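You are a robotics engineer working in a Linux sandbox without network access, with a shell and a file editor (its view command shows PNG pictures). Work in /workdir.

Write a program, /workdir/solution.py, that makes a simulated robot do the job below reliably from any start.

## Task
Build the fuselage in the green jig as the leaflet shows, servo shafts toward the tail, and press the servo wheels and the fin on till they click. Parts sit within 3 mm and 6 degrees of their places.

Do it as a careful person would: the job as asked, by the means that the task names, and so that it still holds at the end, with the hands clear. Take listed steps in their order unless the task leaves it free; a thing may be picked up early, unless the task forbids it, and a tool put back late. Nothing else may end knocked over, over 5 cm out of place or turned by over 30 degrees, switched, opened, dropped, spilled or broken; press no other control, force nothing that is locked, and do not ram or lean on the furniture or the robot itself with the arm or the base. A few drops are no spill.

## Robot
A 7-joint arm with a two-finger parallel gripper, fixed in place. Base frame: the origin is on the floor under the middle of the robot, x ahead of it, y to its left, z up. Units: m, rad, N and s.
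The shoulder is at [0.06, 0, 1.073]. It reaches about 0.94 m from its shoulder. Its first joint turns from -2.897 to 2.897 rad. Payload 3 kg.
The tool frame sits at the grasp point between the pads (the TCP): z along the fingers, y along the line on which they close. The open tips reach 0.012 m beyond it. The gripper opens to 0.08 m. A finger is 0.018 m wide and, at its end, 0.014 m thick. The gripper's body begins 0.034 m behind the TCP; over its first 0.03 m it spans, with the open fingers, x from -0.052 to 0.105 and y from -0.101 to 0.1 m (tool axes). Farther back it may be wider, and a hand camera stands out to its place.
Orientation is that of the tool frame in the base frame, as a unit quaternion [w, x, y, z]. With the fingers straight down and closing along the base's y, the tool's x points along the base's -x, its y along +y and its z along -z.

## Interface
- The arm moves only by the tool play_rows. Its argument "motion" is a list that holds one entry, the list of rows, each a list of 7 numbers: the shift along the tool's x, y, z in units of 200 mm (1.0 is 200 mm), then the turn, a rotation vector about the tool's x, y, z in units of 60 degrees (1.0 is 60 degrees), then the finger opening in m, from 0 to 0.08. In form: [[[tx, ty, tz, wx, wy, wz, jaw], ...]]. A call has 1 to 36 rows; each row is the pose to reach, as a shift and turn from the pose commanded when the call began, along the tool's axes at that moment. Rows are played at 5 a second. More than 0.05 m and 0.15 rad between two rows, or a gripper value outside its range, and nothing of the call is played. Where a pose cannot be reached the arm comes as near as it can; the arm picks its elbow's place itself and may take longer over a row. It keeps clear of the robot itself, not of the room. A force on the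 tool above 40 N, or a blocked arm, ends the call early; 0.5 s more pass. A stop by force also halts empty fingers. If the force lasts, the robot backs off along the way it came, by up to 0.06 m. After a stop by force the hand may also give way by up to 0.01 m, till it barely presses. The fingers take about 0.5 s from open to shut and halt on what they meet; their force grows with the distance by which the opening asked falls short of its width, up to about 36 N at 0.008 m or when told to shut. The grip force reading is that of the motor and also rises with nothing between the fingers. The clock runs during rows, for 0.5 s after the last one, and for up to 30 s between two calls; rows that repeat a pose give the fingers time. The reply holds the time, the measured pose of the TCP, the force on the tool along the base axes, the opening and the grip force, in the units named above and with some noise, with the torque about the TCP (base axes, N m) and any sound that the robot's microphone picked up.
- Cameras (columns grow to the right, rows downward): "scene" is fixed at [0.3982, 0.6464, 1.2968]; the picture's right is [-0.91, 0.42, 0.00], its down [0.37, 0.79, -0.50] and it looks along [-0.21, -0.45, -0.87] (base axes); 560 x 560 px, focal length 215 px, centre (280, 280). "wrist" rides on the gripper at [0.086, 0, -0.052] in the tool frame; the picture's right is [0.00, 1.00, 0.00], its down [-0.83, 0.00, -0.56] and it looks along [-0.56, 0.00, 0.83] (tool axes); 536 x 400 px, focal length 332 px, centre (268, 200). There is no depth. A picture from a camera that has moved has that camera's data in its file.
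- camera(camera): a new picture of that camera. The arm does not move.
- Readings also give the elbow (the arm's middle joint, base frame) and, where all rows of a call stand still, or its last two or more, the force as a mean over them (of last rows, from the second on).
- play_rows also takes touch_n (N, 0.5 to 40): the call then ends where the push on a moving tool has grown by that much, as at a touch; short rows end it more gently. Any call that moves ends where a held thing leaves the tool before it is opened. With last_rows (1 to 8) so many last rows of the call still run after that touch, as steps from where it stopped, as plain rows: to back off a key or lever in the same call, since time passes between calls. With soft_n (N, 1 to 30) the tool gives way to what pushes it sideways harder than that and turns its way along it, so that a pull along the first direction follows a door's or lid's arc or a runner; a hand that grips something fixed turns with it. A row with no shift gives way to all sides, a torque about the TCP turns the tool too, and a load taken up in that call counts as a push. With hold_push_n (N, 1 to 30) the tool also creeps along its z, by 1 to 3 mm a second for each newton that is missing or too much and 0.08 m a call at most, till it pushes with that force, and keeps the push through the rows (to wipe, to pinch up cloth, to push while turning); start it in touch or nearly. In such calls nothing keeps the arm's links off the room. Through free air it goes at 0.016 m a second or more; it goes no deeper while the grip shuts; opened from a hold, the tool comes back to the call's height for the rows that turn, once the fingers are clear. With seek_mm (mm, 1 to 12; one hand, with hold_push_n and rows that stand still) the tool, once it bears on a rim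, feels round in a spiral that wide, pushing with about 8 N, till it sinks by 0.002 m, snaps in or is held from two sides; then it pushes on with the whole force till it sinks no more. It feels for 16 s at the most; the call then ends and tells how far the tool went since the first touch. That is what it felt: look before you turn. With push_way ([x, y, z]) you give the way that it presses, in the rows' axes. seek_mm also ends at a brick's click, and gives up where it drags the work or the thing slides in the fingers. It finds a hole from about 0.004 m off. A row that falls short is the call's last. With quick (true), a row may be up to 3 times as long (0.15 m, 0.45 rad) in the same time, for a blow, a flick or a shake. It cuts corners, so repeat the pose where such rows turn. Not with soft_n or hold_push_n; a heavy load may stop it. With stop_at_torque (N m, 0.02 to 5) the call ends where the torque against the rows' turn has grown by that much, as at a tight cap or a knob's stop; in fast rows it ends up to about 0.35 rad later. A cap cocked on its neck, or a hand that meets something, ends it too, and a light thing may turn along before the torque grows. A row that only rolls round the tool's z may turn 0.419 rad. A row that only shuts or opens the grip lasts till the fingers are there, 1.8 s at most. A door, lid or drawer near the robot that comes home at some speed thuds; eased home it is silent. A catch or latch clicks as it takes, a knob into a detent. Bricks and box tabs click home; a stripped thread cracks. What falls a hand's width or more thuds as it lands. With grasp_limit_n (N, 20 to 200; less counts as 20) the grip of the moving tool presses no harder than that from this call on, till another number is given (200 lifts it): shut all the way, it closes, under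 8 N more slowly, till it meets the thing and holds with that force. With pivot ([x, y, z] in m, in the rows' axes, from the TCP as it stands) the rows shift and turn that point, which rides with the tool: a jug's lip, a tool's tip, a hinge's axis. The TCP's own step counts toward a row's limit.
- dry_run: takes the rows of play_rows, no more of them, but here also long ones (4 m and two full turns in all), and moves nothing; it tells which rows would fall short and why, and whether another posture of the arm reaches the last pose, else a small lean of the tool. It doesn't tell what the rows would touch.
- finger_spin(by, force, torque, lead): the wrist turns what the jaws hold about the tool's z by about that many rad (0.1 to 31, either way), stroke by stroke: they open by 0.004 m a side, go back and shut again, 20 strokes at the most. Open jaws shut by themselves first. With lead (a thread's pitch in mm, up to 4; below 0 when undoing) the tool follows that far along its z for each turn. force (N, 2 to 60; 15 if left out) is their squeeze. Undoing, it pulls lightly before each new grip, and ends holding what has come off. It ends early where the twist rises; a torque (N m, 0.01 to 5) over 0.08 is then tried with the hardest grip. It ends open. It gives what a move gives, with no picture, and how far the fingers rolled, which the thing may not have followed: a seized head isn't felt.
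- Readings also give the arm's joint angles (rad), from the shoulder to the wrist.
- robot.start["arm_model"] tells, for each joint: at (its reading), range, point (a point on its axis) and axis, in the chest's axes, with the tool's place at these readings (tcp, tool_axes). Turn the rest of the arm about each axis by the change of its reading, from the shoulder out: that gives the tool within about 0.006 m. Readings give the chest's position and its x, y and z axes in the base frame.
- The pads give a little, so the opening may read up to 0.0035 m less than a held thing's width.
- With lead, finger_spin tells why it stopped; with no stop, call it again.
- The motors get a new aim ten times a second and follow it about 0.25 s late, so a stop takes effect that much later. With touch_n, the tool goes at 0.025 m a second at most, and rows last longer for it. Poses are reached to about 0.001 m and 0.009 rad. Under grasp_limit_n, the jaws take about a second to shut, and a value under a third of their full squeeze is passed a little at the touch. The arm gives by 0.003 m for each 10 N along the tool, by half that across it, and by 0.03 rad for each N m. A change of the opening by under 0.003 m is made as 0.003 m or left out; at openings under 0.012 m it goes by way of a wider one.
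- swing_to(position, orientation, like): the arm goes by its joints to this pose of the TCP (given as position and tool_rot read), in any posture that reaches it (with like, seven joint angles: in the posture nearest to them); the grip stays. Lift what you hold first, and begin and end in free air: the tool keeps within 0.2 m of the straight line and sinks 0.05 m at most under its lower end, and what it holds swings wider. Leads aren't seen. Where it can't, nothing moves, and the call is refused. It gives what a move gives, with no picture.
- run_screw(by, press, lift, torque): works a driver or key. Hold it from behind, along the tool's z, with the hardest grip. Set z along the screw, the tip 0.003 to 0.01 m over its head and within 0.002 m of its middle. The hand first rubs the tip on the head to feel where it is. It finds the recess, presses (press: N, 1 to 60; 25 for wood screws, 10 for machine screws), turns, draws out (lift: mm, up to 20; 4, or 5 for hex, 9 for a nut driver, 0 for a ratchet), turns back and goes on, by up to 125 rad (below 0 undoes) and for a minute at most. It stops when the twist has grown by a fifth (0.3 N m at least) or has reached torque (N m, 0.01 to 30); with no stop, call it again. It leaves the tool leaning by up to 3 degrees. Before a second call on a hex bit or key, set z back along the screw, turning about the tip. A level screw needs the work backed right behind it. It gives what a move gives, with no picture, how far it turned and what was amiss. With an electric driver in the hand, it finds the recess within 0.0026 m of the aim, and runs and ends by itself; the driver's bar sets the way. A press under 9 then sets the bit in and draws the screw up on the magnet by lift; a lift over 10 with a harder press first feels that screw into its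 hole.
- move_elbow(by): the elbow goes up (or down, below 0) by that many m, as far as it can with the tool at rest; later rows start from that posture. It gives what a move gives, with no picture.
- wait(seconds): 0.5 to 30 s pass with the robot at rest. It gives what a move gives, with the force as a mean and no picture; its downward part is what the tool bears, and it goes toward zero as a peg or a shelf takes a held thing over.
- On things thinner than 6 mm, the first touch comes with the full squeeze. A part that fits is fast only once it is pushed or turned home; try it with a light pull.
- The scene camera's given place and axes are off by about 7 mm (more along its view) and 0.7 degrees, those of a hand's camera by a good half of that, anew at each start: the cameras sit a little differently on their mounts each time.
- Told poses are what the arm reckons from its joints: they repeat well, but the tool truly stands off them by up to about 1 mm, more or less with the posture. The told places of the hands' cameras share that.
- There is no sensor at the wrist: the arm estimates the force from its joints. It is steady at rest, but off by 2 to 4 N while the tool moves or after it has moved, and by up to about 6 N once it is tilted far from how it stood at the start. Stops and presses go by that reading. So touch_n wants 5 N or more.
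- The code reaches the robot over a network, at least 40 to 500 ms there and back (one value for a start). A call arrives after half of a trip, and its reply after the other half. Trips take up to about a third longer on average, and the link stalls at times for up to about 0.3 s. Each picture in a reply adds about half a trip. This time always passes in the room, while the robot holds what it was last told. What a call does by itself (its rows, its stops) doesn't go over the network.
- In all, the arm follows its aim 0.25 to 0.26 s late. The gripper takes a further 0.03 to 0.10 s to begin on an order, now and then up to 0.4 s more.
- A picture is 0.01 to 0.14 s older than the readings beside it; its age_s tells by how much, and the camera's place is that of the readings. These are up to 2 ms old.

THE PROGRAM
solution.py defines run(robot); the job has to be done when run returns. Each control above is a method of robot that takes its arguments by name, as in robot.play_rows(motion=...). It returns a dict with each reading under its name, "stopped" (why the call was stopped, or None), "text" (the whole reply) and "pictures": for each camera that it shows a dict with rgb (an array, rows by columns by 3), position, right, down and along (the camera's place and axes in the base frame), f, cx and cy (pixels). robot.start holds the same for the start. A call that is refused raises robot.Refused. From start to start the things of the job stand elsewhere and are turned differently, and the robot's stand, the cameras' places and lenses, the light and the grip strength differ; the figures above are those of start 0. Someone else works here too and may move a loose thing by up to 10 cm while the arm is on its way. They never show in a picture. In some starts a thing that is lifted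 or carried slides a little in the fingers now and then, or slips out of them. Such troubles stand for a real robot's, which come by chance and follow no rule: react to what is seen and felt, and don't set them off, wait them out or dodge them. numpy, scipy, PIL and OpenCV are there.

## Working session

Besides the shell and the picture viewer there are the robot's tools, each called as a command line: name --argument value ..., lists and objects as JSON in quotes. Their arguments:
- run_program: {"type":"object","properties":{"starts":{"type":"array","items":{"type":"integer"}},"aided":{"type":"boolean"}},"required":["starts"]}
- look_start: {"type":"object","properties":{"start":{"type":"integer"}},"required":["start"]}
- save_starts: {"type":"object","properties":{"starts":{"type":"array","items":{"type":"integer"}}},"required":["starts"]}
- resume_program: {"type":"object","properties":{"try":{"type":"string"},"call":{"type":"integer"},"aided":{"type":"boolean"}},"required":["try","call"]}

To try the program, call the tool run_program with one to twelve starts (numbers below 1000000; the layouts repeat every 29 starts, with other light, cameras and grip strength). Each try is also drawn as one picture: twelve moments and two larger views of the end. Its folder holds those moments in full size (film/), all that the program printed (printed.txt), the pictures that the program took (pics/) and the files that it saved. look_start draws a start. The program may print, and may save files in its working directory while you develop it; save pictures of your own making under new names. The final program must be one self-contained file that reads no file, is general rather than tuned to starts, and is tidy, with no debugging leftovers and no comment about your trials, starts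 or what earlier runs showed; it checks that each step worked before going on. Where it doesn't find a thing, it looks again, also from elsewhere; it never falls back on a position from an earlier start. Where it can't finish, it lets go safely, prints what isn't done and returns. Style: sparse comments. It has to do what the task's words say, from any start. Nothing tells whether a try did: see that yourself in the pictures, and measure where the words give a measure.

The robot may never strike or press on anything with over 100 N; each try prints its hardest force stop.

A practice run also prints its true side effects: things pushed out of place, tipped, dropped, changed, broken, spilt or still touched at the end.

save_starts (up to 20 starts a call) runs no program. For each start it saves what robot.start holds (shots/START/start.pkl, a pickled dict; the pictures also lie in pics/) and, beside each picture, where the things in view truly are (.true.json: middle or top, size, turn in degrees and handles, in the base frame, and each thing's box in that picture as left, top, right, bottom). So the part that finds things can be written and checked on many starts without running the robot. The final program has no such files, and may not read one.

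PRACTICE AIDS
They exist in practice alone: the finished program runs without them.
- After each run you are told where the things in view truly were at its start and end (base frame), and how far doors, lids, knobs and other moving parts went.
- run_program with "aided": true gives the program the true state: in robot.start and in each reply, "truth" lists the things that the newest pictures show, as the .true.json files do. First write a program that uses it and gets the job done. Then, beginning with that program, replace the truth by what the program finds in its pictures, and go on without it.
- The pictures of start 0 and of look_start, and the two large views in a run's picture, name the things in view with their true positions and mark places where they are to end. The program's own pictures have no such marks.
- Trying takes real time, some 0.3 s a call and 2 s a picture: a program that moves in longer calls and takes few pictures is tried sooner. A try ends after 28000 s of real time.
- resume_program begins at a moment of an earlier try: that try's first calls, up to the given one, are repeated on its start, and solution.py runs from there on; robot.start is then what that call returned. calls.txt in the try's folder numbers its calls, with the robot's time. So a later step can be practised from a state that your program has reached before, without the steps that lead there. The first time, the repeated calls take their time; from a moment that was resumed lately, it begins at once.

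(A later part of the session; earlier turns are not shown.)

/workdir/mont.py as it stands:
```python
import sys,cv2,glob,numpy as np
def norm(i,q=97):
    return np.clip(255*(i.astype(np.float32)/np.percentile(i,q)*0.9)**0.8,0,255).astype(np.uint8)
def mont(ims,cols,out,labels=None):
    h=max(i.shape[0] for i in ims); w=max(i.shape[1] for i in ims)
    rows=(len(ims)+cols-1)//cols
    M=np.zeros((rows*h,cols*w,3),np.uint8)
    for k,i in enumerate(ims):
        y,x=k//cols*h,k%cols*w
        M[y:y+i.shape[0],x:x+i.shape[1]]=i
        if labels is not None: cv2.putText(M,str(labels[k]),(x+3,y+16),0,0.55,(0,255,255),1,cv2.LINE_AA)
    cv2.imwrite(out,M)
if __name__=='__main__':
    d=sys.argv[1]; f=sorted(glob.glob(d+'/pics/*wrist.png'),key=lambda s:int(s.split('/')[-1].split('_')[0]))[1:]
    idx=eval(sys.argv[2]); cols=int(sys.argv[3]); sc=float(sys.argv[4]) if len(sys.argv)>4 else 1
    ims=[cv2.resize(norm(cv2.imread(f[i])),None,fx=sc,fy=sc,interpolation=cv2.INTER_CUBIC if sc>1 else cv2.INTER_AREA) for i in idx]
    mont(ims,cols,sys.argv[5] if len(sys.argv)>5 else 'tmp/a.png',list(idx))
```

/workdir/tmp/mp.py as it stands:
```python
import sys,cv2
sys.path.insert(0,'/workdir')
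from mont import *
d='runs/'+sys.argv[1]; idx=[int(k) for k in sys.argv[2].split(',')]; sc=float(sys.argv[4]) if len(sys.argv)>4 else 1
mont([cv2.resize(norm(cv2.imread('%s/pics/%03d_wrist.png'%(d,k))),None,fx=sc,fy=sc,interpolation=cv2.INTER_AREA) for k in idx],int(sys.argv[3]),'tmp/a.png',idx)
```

```bash
cd /workdir && cat src/g_bench.py | sed -n 1,345p
```

```text
# ---------------------------------------------------------------- moving and looking

# target x and y, distance, azimuth from the robot's side, tilt
SURVEY = [(235, 0, 430, 0, 10), (0, -110, 340, -35, 25), (-40, 110, 380, 20, 15), (200, 150, 380, -20, 25),
          (230, -120, 330, 50, 8), (450, -100, 330, -55, 35), (600, -110, 330, 10, 5), (600, 120, 360, -25, 30),
          (430, 190, 380, 10, 20), (520, 0, 330, 60, 35), (150, 0, 330, 0, 45)]
REVIEW = [(70, 0, 240, -40, 35), (135, 0, 250, 0, 0), (200, 0, 230, 0, 35), (220, 0, 230, 60, 20),
          (440, 0, 250, -30, 35), (235, 0, 430, 0, 10)]
LEAFLET_GROUND = np.array([(x, y, min(270, (y - 170) * 1.8)) for x in range(-120, 500, 6) for y in range(170, 430, 6)])


def camera_toward(target, distance, azimuth, tilt):
    axes = turn(EZ, azimuth) @ turn(EY, tilt) @ pose(axes=np.array([-EY, -EX, -EZ]).T)
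    return pose(target) @ axes @ shift(z=-distance)


def paths(start, goal, yaw, count=40):
    """Ways from one pose to another, straight and bowed, that turn about the vertical by roughly the yaw."""
    spin = math.atan2(goal[1, 1], goal[0, 1]) - math.atan2(start[1, 1], start[0, 1])
    spin += 2 * math.pi * round((yaw - spin) / (2 * math.pi))
    tilt = rotvec(start[:3, :3].T @ rotation(-spin * EZ) @ goal[:3, :3])
    s = np.linspace(0, 1, count)[:, None]
    bows = [np.zeros(3), *(size * turn(EZ, a)[:3, 0] for size in (60, 140) for a in range(0, 360, 60))]
    for bow, (first, last) in itertools.product(bows, ((0, 1), (0, 0.55), (0.45, 1))):
        share = np.clip((s - first) / (last - first), 0, 1)
        path = np.tile(np.eye(4), (count, 1, 1))
        path[:, :3, :3] = (Rotation.from_rotvec(share * spin * EZ).as_matrix() @ start[:3, :3]
                           @ Rotation.from_rotvec(share * tilt).as_matrix())
        path[:, :3, 3] = start[:3, 3] + s * (goal - start)[:3, 3] + np.sin(math.pi * s) * bow
        yield path


class Bench:
    """What is known of the table, and the hand's moves over it, in the jig's frame."""

    def __init__(self, robot):
        self.arm = Arm(robot)
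        self.parts = kit()
        pictures = robot.start['pictures']
        self.mount = inv(self.arm.pose) @ camera_pose(pictures['wrist'])
        self.jig, _ = spot_jig([View(p, camera_pose(p)) for p in pictures.values()])
        self.drift = np.eye(4)
        self.leaflet = None
        self.failures, self.setbacks = [], 0
        self.held = self.hold = self.grasped = self.least_width = self.taken = None

    @property
    def tool(self):
        return self.drift @ inv(self.jig) @ self.arm.pose

    def told(self, T):
        """A pose as the arm has to be given it."""
        return self.jig @ inv(self.drift) @ T

    def known(self, *without):
        return [p for p in self.parts if p.pose is not None and p is not self.held and p not in without]

    def loose_bodies(self, *without):
        return [(LEAFLET, self.leaflet)] * (self.leaflet is not None) + [(p.shape, p.pose) for p in self.known(*without)]

    def bodies(self, *without):
        return [(FIXTURES, np.eye(4)), *self.loose_bodies(*without)]

    def room(self, *without, built=0):
        """The room as it is, or as it will be once so many parts are in their places."""
        due = [p for p in self.parts[:built] if not p.placed]
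        clouds = [apply(T, shape.cloud) for shape, T in self.bodies(*without, *due)] + [p.cloud(p.goal) for p in due]
        return Room(clouds + [LEAFLET_GROUND] * (self.leaflet is None))

    def limbs_free(self, q):
        return off_walls(apply(inv(self.told(np.eye(4))), self.arm.kinematics.limbs(q)), LIMB_RADIUS)

    def solve(self, tools):
        q, strain = self.arm.kinematics.solve(self.told(tools))
        return q, np.where(self.limbs_free(q), strain, np.inf)

    def effort(self, tools):
        """How hard the arm finds each pose and the air above it. Poses like ones that have failed cost more."""
        q, effort = self.solve(tools)
        tight = np.isfinite(effort) & ((q[:, 3] > 2.6) | (effort > 0.6))
        if tight.any():
            effort[tight] = np.maximum(effort[tight], self.solve(shift(z=100) @ tools[tight])[1])
        for failed in self.failures:
            offset = np.abs(tools - failed)
            effort += 1.5 * ((offset[:, :3, 3].max(1) < 15) & (offset[:, :3, :3].max((1, 2)) < 0.3))
        return effort

    def outline(self):
        """Points on the hand and on what it holds, in the tool's frame."""
        held = [self.held.cloud(self.hold)[::4]] if self.held else []
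        return np.vstack([PALM.cloud[::2], finger_points(self.arm.width)[::6], *held])

    def glide(self, goal, touch=10, pace=40):
        """A straight move that ends at a touch. Tells whether it got there."""
        done = self.arm.follow([self.told(goal)], pace, touch_n=touch)
        self.mind_grip()
        return done

    def mind_grip(self):
        if self.held and (self.arm.width < self.least_width or 'left the tool' in str(self.arm.stopped)):
            part, self.held = self.held, None
            self.arm.set_jaw(self.taken.hold.grip.width + 4)
            part.pose, part.dropped = self.tool @ self.hold, True
            part.pose[2, 3] -= max(self.room(part).gap([part.pose], part.shape.cloud, 0)[0], 0)
            raise Trouble(f'the {part.name} slipped out of the fingers')

    def rise(self, height, tugs=1):
        goal = shift(z=height) @ self.tool
        if height > 0 and not any(self.glide(goal, 20) for _ in range(tugs)):
            raise Trouble('the hand is caught')

    def travel(self, goal):
        """Goes to a pose through free air, by way of the table's middle if there is no nearer way."""
        if self.held and self.skim(goal) or self.cross(goal):
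            return
        for T in (self.tool, goal):
            self.cross(pose((235, -20, 260), T[:3, :3]))
            if self.cross(goal):
                return
        raise Trouble('no free way for the arm')

    def skim(self, goal):
        """Carries the held part low, so that it has not far to fall. Tells whether there was such a way."""
        room, load = self.room(), self.held.cloud(self.hold)[::5]
        points, change = self.outline(), self.solve(goal[None])[0][0] - self.arm.joints
        ways = []
        for path in paths(self.tool, goal, change[0] - change[6]):
            steps = np.linalg.norm(np.diff(place_all(path, load[::40]), axis=0), axis=2).max(1)
            spans = np.abs(np.subtract.outer(*[np.r_[0, steps.cumsum()]] * 2))
            need = np.maximum(22 - room.gap(path, load, 12), 14 - room.gap(path, PALM.cloud[::2], 15))
            need = np.maximum(need, 14 - room.gap(path, finger_points(self.arm.width)[::6], 12))
            ends = path[[0, -1], 2, 3]
            path[:, 2, 3] = (path[:, 2, 3] + need - np.maximum(spans - 8, 0)).max(1)
            path[:, 2, 3] = np.maximum(path[:, 2, 3], (ends - spans[:, [0, -1]]).max(1))
            middles = place_all(path, load.mean(0)[None])[:, 0]
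            brink = np.maximum(90 - np.minimum(middles[:, :2] - TABLE.low[:2], TABLE.high[:2] - middles[:, :2]).min(1), 0)
            if off_walls(place_all(path, points), 8).all():
                over_fuselage = (np.abs(middles[:, :2] - (135, 0)) < (160, 45)).all(1)
                ways.append((steps @ (40 + middles[:, 2] + 2 * brink + 120 * over_fuselage)[1:], path))
        for _, path in sorted(ways, key=lambda way: way[0])[:12]:
            q, strain = self.solve(path)
            path = self.told(np.array([*path, goal]))
            if np.isfinite(strain).all() and np.abs(np.diff(q, axis=0)).max() < 0.5 and self.arm.reaches(path):
                path = dev_drop(self, path)  # dev
                done = self.arm.follow(path, touch_n=15)
                self.mind_grip()
                if not done:
                    raise Trouble(f'the {self.held.name} met something on its way')
                return True
        log('no low way')  # dev
        return False

    def cross(self, goal):
        """Goes up, across by the joints, and down. Tells whether there was such a way."""
        room, points, kinematics = self.room(), self.outline(), self.arm.kinematics
        lifts = np.r_[0, 12, 24, 36:400:24]

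        def above(T):
            poses = np.array([shift(z=h) @ T for h in lifts])
            q, strain = self.solve(poses)
            return poses, q, np.flatnonzero(room.clear(poses, points) & np.isfinite(strain))

        def free(q0, q1):
            steps = np.linspace(q0, q1, 2 + int(np.abs(q1 - q0).max() / 0.03))
            tools = inv(self.told(np.eye(4))) @ kinematics.forward(steps[1:])[0]
            return room.clear(tools, points).all() and self.limbs_free(steps[len(steps) // 8:]).all()

        ends, q_ends, good_ends = above(goal)
        for rises in range(4):
            _, q_starts, good_starts = above(self.tool)
            q_starts[0] = self.arm.joints
            pairs = sorted(itertools.product({0, *good_starts}, good_ends), key=lambda pair: (rises and pair[0] > 0, sum(pair)))
            up, down = next(((i, j) for i, j in pairs if free(q_starts[i], q_ends[j])), (None, None))
            if not up:
                break
            self.rise(lifts[up] + 4 * (rises + 1))
        if up == 0:
            self.swing(self.told(ends[down]), q_ends[down])
            if down and not self.glide(goal):
                raise Trouble('something is in the way')
        return up == 0

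    def swing(self, goal, joints, most=1.0):
        """Swings in short stretches, since a long one strays from the straight way of the joints."""
        steps = np.linspace(self.arm.joints, joints, 2 + int(np.abs(joints - self.arm.joints).max() / most))[1:]
        for T, q in zip([*self.arm.kinematics.forward(steps)[0][:-1], goal], steps):
            try:
                self.arm.swing(T, q)
            except self.arm.robot.Refused as refusal:
                log('refused', refusal)  # dev
                if most < 0.3:
                    raise Trouble('the arm cannot get there') from refusal
                self.swing(T, q, most / 2)
            self.mind_grip()
            if self.arm.stopped:
                raise Trouble('the swing was stopped')

    def aim_camera(self, marks, distance, azimuth, tilt, *without):
        """Brings the camera to a clear view of some points, about as asked. Returns the azimuth taken."""
        target = (marks.min(0) + marks.max(0)) / 2
        toward = apply(inv(self.jig), self.arm.kinematics.point[0]) - target
        home = math.atan2(toward[1], toward[0]) / DEG
        changes = np.array(list(itertools.product((0, 40, 100), range(-105, 106, 15), (-20, -10, 0, 10, 25))))
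        cameras = np.array([camera_toward(target, *(change + (distance, home + azimuth, tilt))) for change in changes])
        tools = cameras @ inv(self.mount)
        cost = (np.abs(changes) @ (1 / 100, 1 / 70, 1 / 25) + 3 * self.room(*without).hidden(marks, cameras[:, :3, 3])
                + self.effort(tools))
        cost[~self.room().clear(shift(z=-1) @ tools, self.outline())] = np.inf
        if not np.isfinite(cost.min()):
            raise NoView('no place to look from')
        self.travel(tools[cost.argmin()])
        return azimuth + changes[cost.argmin(), 1]

    def fingers(self):
        return [(FINGERS[sign], inv(self.mount) @ shift(y=sign * self.arm.width / 2)) for sign in (-1, 1)]

    def shoot(self):
        self.arm.rest()
        return self.arm.pose, self.arm.picture()

    def register(self, tool, picture):
        """The view, with its camera set right by the fixtures that it shows."""
        camera = inv(self.jig) @ tool @ self.mount
        view = View(picture, camera, self.fingers())
        held = [(self.held.shape, camera @ inv(self.mount) @ self.hold)] if self.held else []
        fit = Fit(FIXTURES, np.eye(4), [view], self.loose_bodies() + held, camera_prior(camera, 0.35, 0.06), (4, 2.5))
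        hand = inv(self.jig) @ tool
        self.drift = inv(fit.pose) if fit.score > 0.45 and apart(hand, fit.pose @ hand)[0] < 1.2 else np.eye(4)
        view.camera = self.drift @ camera
        log('drift', difference(camera, view.camera), fit.score, fit.samples)  # dev
        return view

    def look(self):
        return self.register(*self.shoot())

    def clues(self, views, *without):
        return [Clues(view, self.loose_bodies(*without)) for view in views]

    def tour(self, stations, turned=0):
        shots = []
        for x, y, distance, azimuth, tilt in stations:
            try:
                self.aim_camera(np.array([[x, y, 25.0]]), distance - 20, azimuth + turned, tilt)
                shots.append(self.shoot())
            except Trouble:
                log('tour', traceback.format_exc(0))  # dev
                continue
        return shots

    def views(self, stations, turned=0):
        return [self.register(*shot) for shot in self.tour(stations, turned)]

    def find_jig(self):
        """Finds the jig and the camera's true seat, and returns views of the whole table."""
        self.arm.set_jaw(80)
        self.rise(330 - self.tool[2, 3])
        for turned in (0, 40, -40):
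            shots = self.tour(SURVEY[:1], turned)
            views = [View(picture, camera_pose(picture)) for _, picture in shots]
            self.jig, _ = spot_jig([View(p, camera_pose(p)) for p in [self.arm.picture('scene')] * bool(turned)] + views)
            shots += self.tour(SURVEY[1:], turned)
            jig, mount, score = calibrate(shots, self.jig, self.mount, self.fingers())
            log('calibrated', score, difference(self.mount, mount))  # dev
            if score > 0.4:
                self.jig, self.mount = jig, mount
                return [self.register(*shot) for shot in shots]
        raise Trouble('the jig was not found')

    def take_stock(self, views):
        """Finds the leaflet and every part that is not in its place yet."""
        self.leaflet = spot_leaflet(views)
        clues = self.clues(views, *[p for p in self.parts if not p.placed])
        wanted = sorted([p for p in self.parts if not p.placed], key=lambda p: SEARCH_ORDER.index(p.name))
        last_seen = [p.stands[0] if p.pose is None and p.stands else p.pose for p in wanted]
        for part in wanted:
            part.pose = None
        for part, hint in zip(wanted, last_seen):
            if self.find(part, clues, hint).found:
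                for clue in clues:
                    clue.add([(part.shape, part.pose)])

    def find(self, part, clues, hint=None, sure=0.7):
        """Looks for a part where it is expected, then all over the views. Returns the best sighting."""
        others, room, best = self.bodies(part), self.room(part), None
        if hint is not None:
            best = settle(part.shape, [hint], clues, others, room)
        if best is None or best.quality < sure:
            best = search(part.shape, clues, others, room, [] if best is None else [best.pose])
        if part.name == 'servo wheel':
            if best.quality < 0.7:
                best = max(best, search_table(part.shape, part.faces, clues, others, room), key=lambda seen: seen.quality)
            near = best_views(clues, part.shape, best.pose, 2)
            if dots_shown(best.pose, [clue.view for clue in near], others) < -0.025:
                log('flipped')  # dev
                best = settle(part.shape, [best.pose @ shift(z=14.5) @ turn(EX, 180)], clues, others, room)
        log('find', part.name, best.pose, best.edges, best.colours, best.quality, len(clues))  # dev
        if best.found:
            part.pose = part.tidy(best.pose)
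            if part.labelled and label_upright(part.shape, part.pose, [c.view for c in clues], others) < -0.12 * part.pose[2, 2]:
                part.pose = part.tidy(part.pose @ turn(EY, 180))
            part.prior = adjoint(inv(best.pose) @ part.pose).T @ best.prior @ adjoint(inv(best.pose) @ part.pose)
        return best

    def near_views(self, part, guess, variant):
        views, azimuth = [], (-35, -75, 45, 5, 85)[variant % 5]
        for tilt in (35, 22):
            try:
                azimuth = self.aim_camera(part.marks(guess), 160 + 0.35 * part.size, azimuth, tilt, part)
            except NoView:
                break
            azimuth += 70 if azimuth < 0 else -70
            views.append(self.look())
        return views

    def inspect(self, part):
        """Measures a part from two near views, which it returns. Looks ever farther afield if it is gone."""
        guess, clues, misses, part.dropped = part.pose, [], 0, False
        x, y = (235, 0) if guess is None else apply(guess, part.shape.middle)[:2]
        for effort in range(9):
            views = [] if guess is None else self.near_views(part, guess, effort + self.setbacks)
            if views:
                clues += self.clues(views, part)
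                seen = self.find(part, clues[-len(views):], guess, 0.7 if part.size > 70 else np.inf)
                note('inspect', self, views, part, seen.pose)  # dev
                moved = np.linalg.norm(apply(seen.pose, part.shape.middle) - apply(guess, part.shape.middle))
                if seen.found and moved < 25:
                    return views
                if seen.found:
                    guess = seen.pose
                    continue
            misses += 1
            if misses % 3 == 0 or not clues:
                views = self.views(SURVEY, 10 * misses * (-1) ** misses)
                self.take_stock(views)
                clues, guess = self.clues([c.view for c in clues] + views, part), part.pose
                note('stock', self, views, part, guess)  # dev
            elif misses == 1:
                views = self.views([(x, y, 300, azimuth, 20) for azimuth in (-70, 0, 70)])
                clues += self.clues(views, part)
            if misses % 3 or guess is None:
                guess = self.find(part, clues).pose
                note('wide', self, views * (misses == 1), part, guess)  # dev
        raise Trouble(f'the {part.name} was not found')
```

```bash
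cd /workdir && grep -n -i "left the\|thud\|slip" runs/042_start268/calls.txt | head; awk '{print $1,$2,$4}' runs/042_start268/calls.txt | sed -n 1,3p; ls runs/042_start268/pics | grep png | sed 's/_wrist.png//' | sort -n | tr '\n' ' '
```

```text
1 5.7 play_rows
2 7.7 swing_to
3 8.8 wait
000 000_scene.png 005 006_scene.png 010 015 018 022 027 032 035 039 044 048 053 058 065 078 087 092 099 113 116 123 131 136 139 144 148 152 156 161 173 176 184 191 195 199 204 215 218 225 231 235 239 245 257 261 268 276 279 283 288 299 302 309 313 316 321 326 337 340 347 353 356 361 366 376 380 387 392 395 399 405 415 418 426 430 433 437 442 501 511 515 520 533 550 555 559 562 566 571 584 601 611 614 620 626 629 633 638 651 664 676 679 686 692 695 699 705 716 719 726 731 734 738 743 753 756 764 767 770 774 779 791 795 798 803 807 810 814 817 820 823 826 830 833 837 841 845 849 852 856 859 864 868 873 883 886 895 898 902 905 909 912 915 920 924 928 932 936 939 944 948 951 954 957 960 964 967 971 976 980 984 987 991 994 997 1000 1005 1009 1012 1015 1020 1023 1026 1030 1033 1036 1039 1043 1046 1051 1055 1059 1062 1065 1069 1073 1076 1080 1086 1093 1096 1099 1103 1106 1109 1112 1116 1119 1122 1126 1130 1134 1138 1142 1146 1149 1153 1156 1159 1163 1166 1170 1174 1178 1182 1185 1189 1192 1196 1200 1204 1208 1212 1216 1219 1222 1226 1229 1233 1236 1239 1243 1246 1249 1252 1256 1260 1264 1267 1272 1275 1278 1282 1285 1289 1293 1296 1300 1305 1309 1312 1315 1319 1322 1326 1330 1334 1338 1341 1345 1348 1353 1356 1360 1363 1367 1370 1374 1377 1380 1384 1387 1390 1393 1397 1401 1405 1409 1413 1416 1421 1425 1428 1431 1434 1437 1442 1446 1450 1453 1457 1460 1463 1469 1474 1477 1480 1484 1487 1491 1495 1500 1504 1507 1511 1514 1519 1523 1527 1531 1534 1538 1542 1545 1549 1552 1555 1559 1562 1565 1568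 1572 1576 1581 1584 1588 
```

```bash
cd /workdir && python3 tmp/mp.py 042_start268 753,756,764,767,770,774,779,791,795,798,803,807 4 0.75; sed -n '770,800p' runs/042_start268/calls.txt | tr '\n' ';'
```

```text
770 1618.8 s swing_to;771 1619.9 s wait;772 1620.1 s camera;773 1622.1 s swing_to;774 1623.3 s wait;775 1623.4 s camera;776 1625.2 s swing_to;777 1626.7 s swing_to;778 1627.9 s wait;779 1628.0 s camera;780 1630.3 s swing_to;781 1632.4 s swing_to;782 1633.6 s wait;783 1633.7 s camera;784 1635.7 s swing_to;785 1637.5 s swing_to;786 1638.7 s wait;787 1638.8 s camera;788 1640.6 s swing_to;789 1642.9 s swing_to;790 1644.0 s wait;791 1644.2 s camera;792 1646.5 s swing_to;793 1647.6 s wait;794 1647.7 s camera;795 1650.4 s swing_to;796 1652.1 s swing_to;797 1653.3 s wait;798 1653.4 s camera;799 1655.8 s swing_to;800 1656.9 s wait;
```

View /workdir/tmp/a.png

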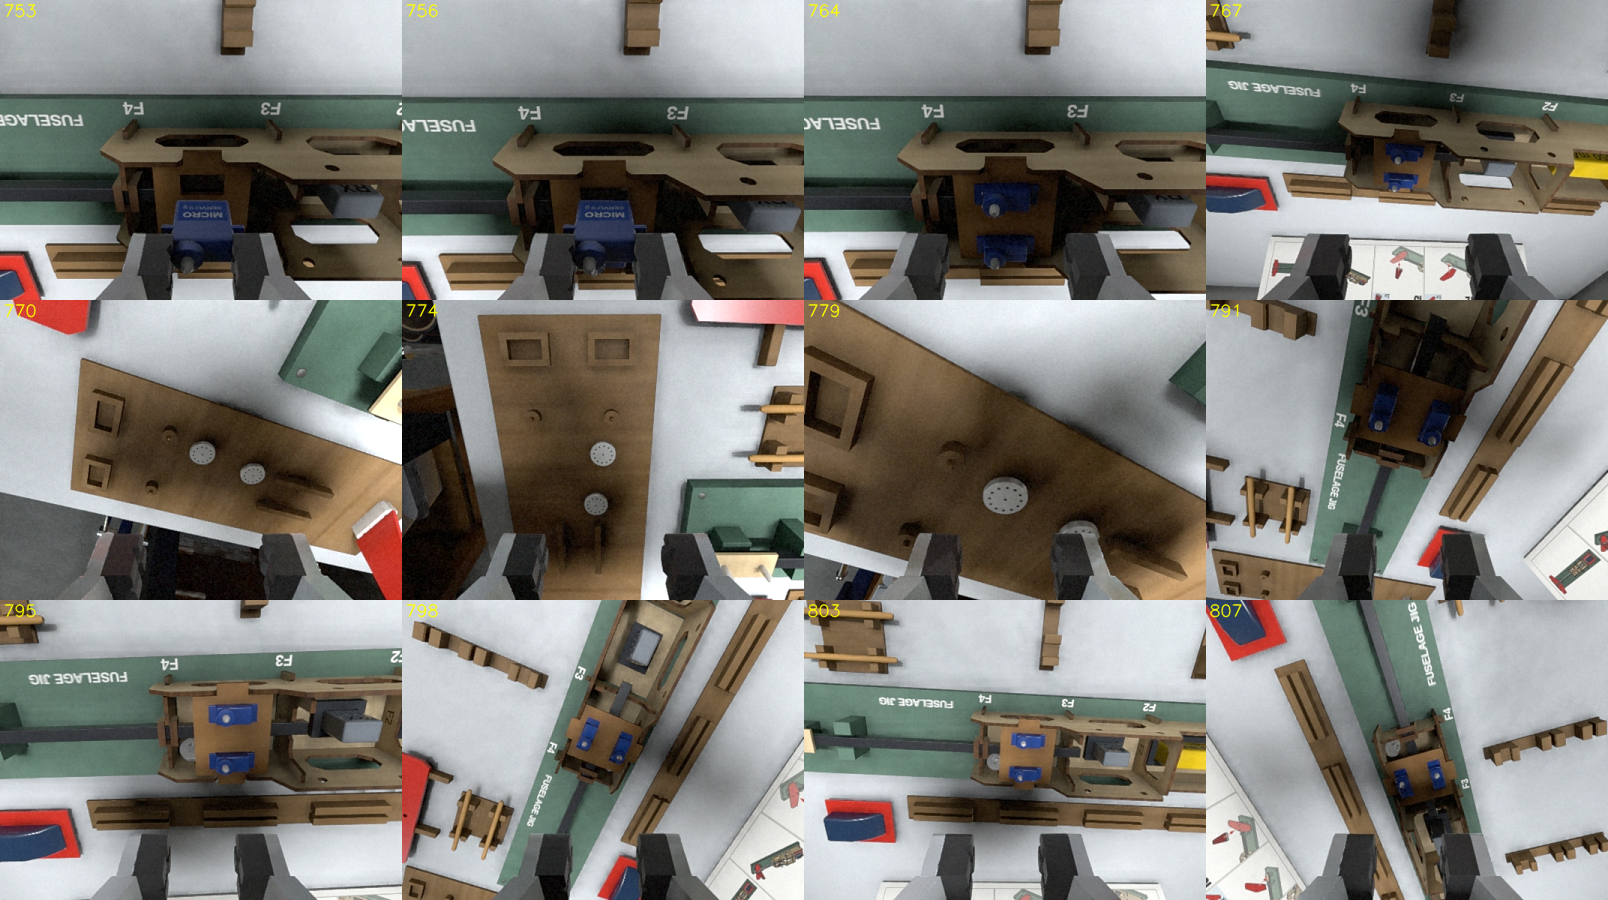

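```bash
cd /workdir && ls runs/042_start286/pics | grep png | sed 's/_wrist.png//' | sort -n | tail -45 | tr '\n' ' '; sed -n '705,735p' runs/042_start268/calls.txt | tr '\n' ';'; echo; sed -n '735,765p' runs/042_start268/calls.txt | tr '\n' ';'
```

```text
614 617 621 626 637 640 648 654 657 661 667 677 680 691 694 698 702 708 723 727 730 734 740 751 754 771 776 780 784 788 798 802 810 824 828 835 846 850 854 864 868 875 888 892 896 705 1505.0 s play_rows;706 1506.2 s wait;707 1506.3 s camera;708 1508.1 s swing_to;709 1509.2 s wait;710 1509.3 s camera;711 1512.6 s swing_to;712 1513.8 s wait;713 1513.9 s camera;714 1516.5 s swing_to;715 1518.3 s swing_to;716 1519.4 s wait;717 1519.5 s camera;718 1524.9 s play_rows;719 1527.0 s swing_to;720 1530.0 s play_rows;721 1531.1 s wait;722 1531.2 s camera;723 1532.6 s play_rows;724 1535.2 s play_rows;725 1536.6 s play_rows;726 1537.8 s wait;727 1539.4 s play_rows;728 1539.7 s dry_run;729 1553.1 s play_rows;730 1556.2 s play_rows;731 1557.6 s play_rows;732 1558.9 s swing_to;733 1560.0 s wait;734 1560.2 s camera;735 1562.1 s swing_to;
```

```bash
cd /workdir && python3 tmp/mp.py 042_start286 730,734,740,751,754,771,776,780,784,788,798,896 4 0.75; sed -n '660,740p' runs/042_start286/calls.txt | tr '\n' ';'
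```

```text
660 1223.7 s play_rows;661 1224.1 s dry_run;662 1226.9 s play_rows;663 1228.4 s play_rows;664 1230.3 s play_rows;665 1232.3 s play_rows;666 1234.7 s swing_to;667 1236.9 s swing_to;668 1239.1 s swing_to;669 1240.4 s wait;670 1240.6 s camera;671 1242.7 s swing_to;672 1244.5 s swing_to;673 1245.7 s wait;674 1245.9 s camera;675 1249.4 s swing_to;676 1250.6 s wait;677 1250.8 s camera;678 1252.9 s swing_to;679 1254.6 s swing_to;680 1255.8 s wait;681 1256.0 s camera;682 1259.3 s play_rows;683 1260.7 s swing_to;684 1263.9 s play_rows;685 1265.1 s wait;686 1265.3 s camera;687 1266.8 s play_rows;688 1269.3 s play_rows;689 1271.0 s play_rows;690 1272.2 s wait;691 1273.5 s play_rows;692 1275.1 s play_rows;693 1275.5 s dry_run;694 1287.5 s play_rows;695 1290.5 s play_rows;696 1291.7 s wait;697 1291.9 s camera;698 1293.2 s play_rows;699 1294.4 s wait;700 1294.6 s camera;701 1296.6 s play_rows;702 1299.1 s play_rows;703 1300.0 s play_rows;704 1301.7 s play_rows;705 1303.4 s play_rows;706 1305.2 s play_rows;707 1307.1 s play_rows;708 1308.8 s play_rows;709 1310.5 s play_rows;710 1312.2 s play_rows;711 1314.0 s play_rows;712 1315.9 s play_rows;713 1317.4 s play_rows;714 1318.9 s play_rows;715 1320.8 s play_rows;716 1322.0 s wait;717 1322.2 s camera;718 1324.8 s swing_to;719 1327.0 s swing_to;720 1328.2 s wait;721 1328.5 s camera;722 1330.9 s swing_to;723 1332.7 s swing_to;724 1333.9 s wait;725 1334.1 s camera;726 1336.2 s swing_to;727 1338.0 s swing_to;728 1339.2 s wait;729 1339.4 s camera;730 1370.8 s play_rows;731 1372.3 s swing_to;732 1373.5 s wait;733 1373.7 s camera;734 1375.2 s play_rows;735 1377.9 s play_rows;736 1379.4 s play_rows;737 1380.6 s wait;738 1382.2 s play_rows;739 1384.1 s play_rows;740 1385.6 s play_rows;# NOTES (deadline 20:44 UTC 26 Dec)
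```

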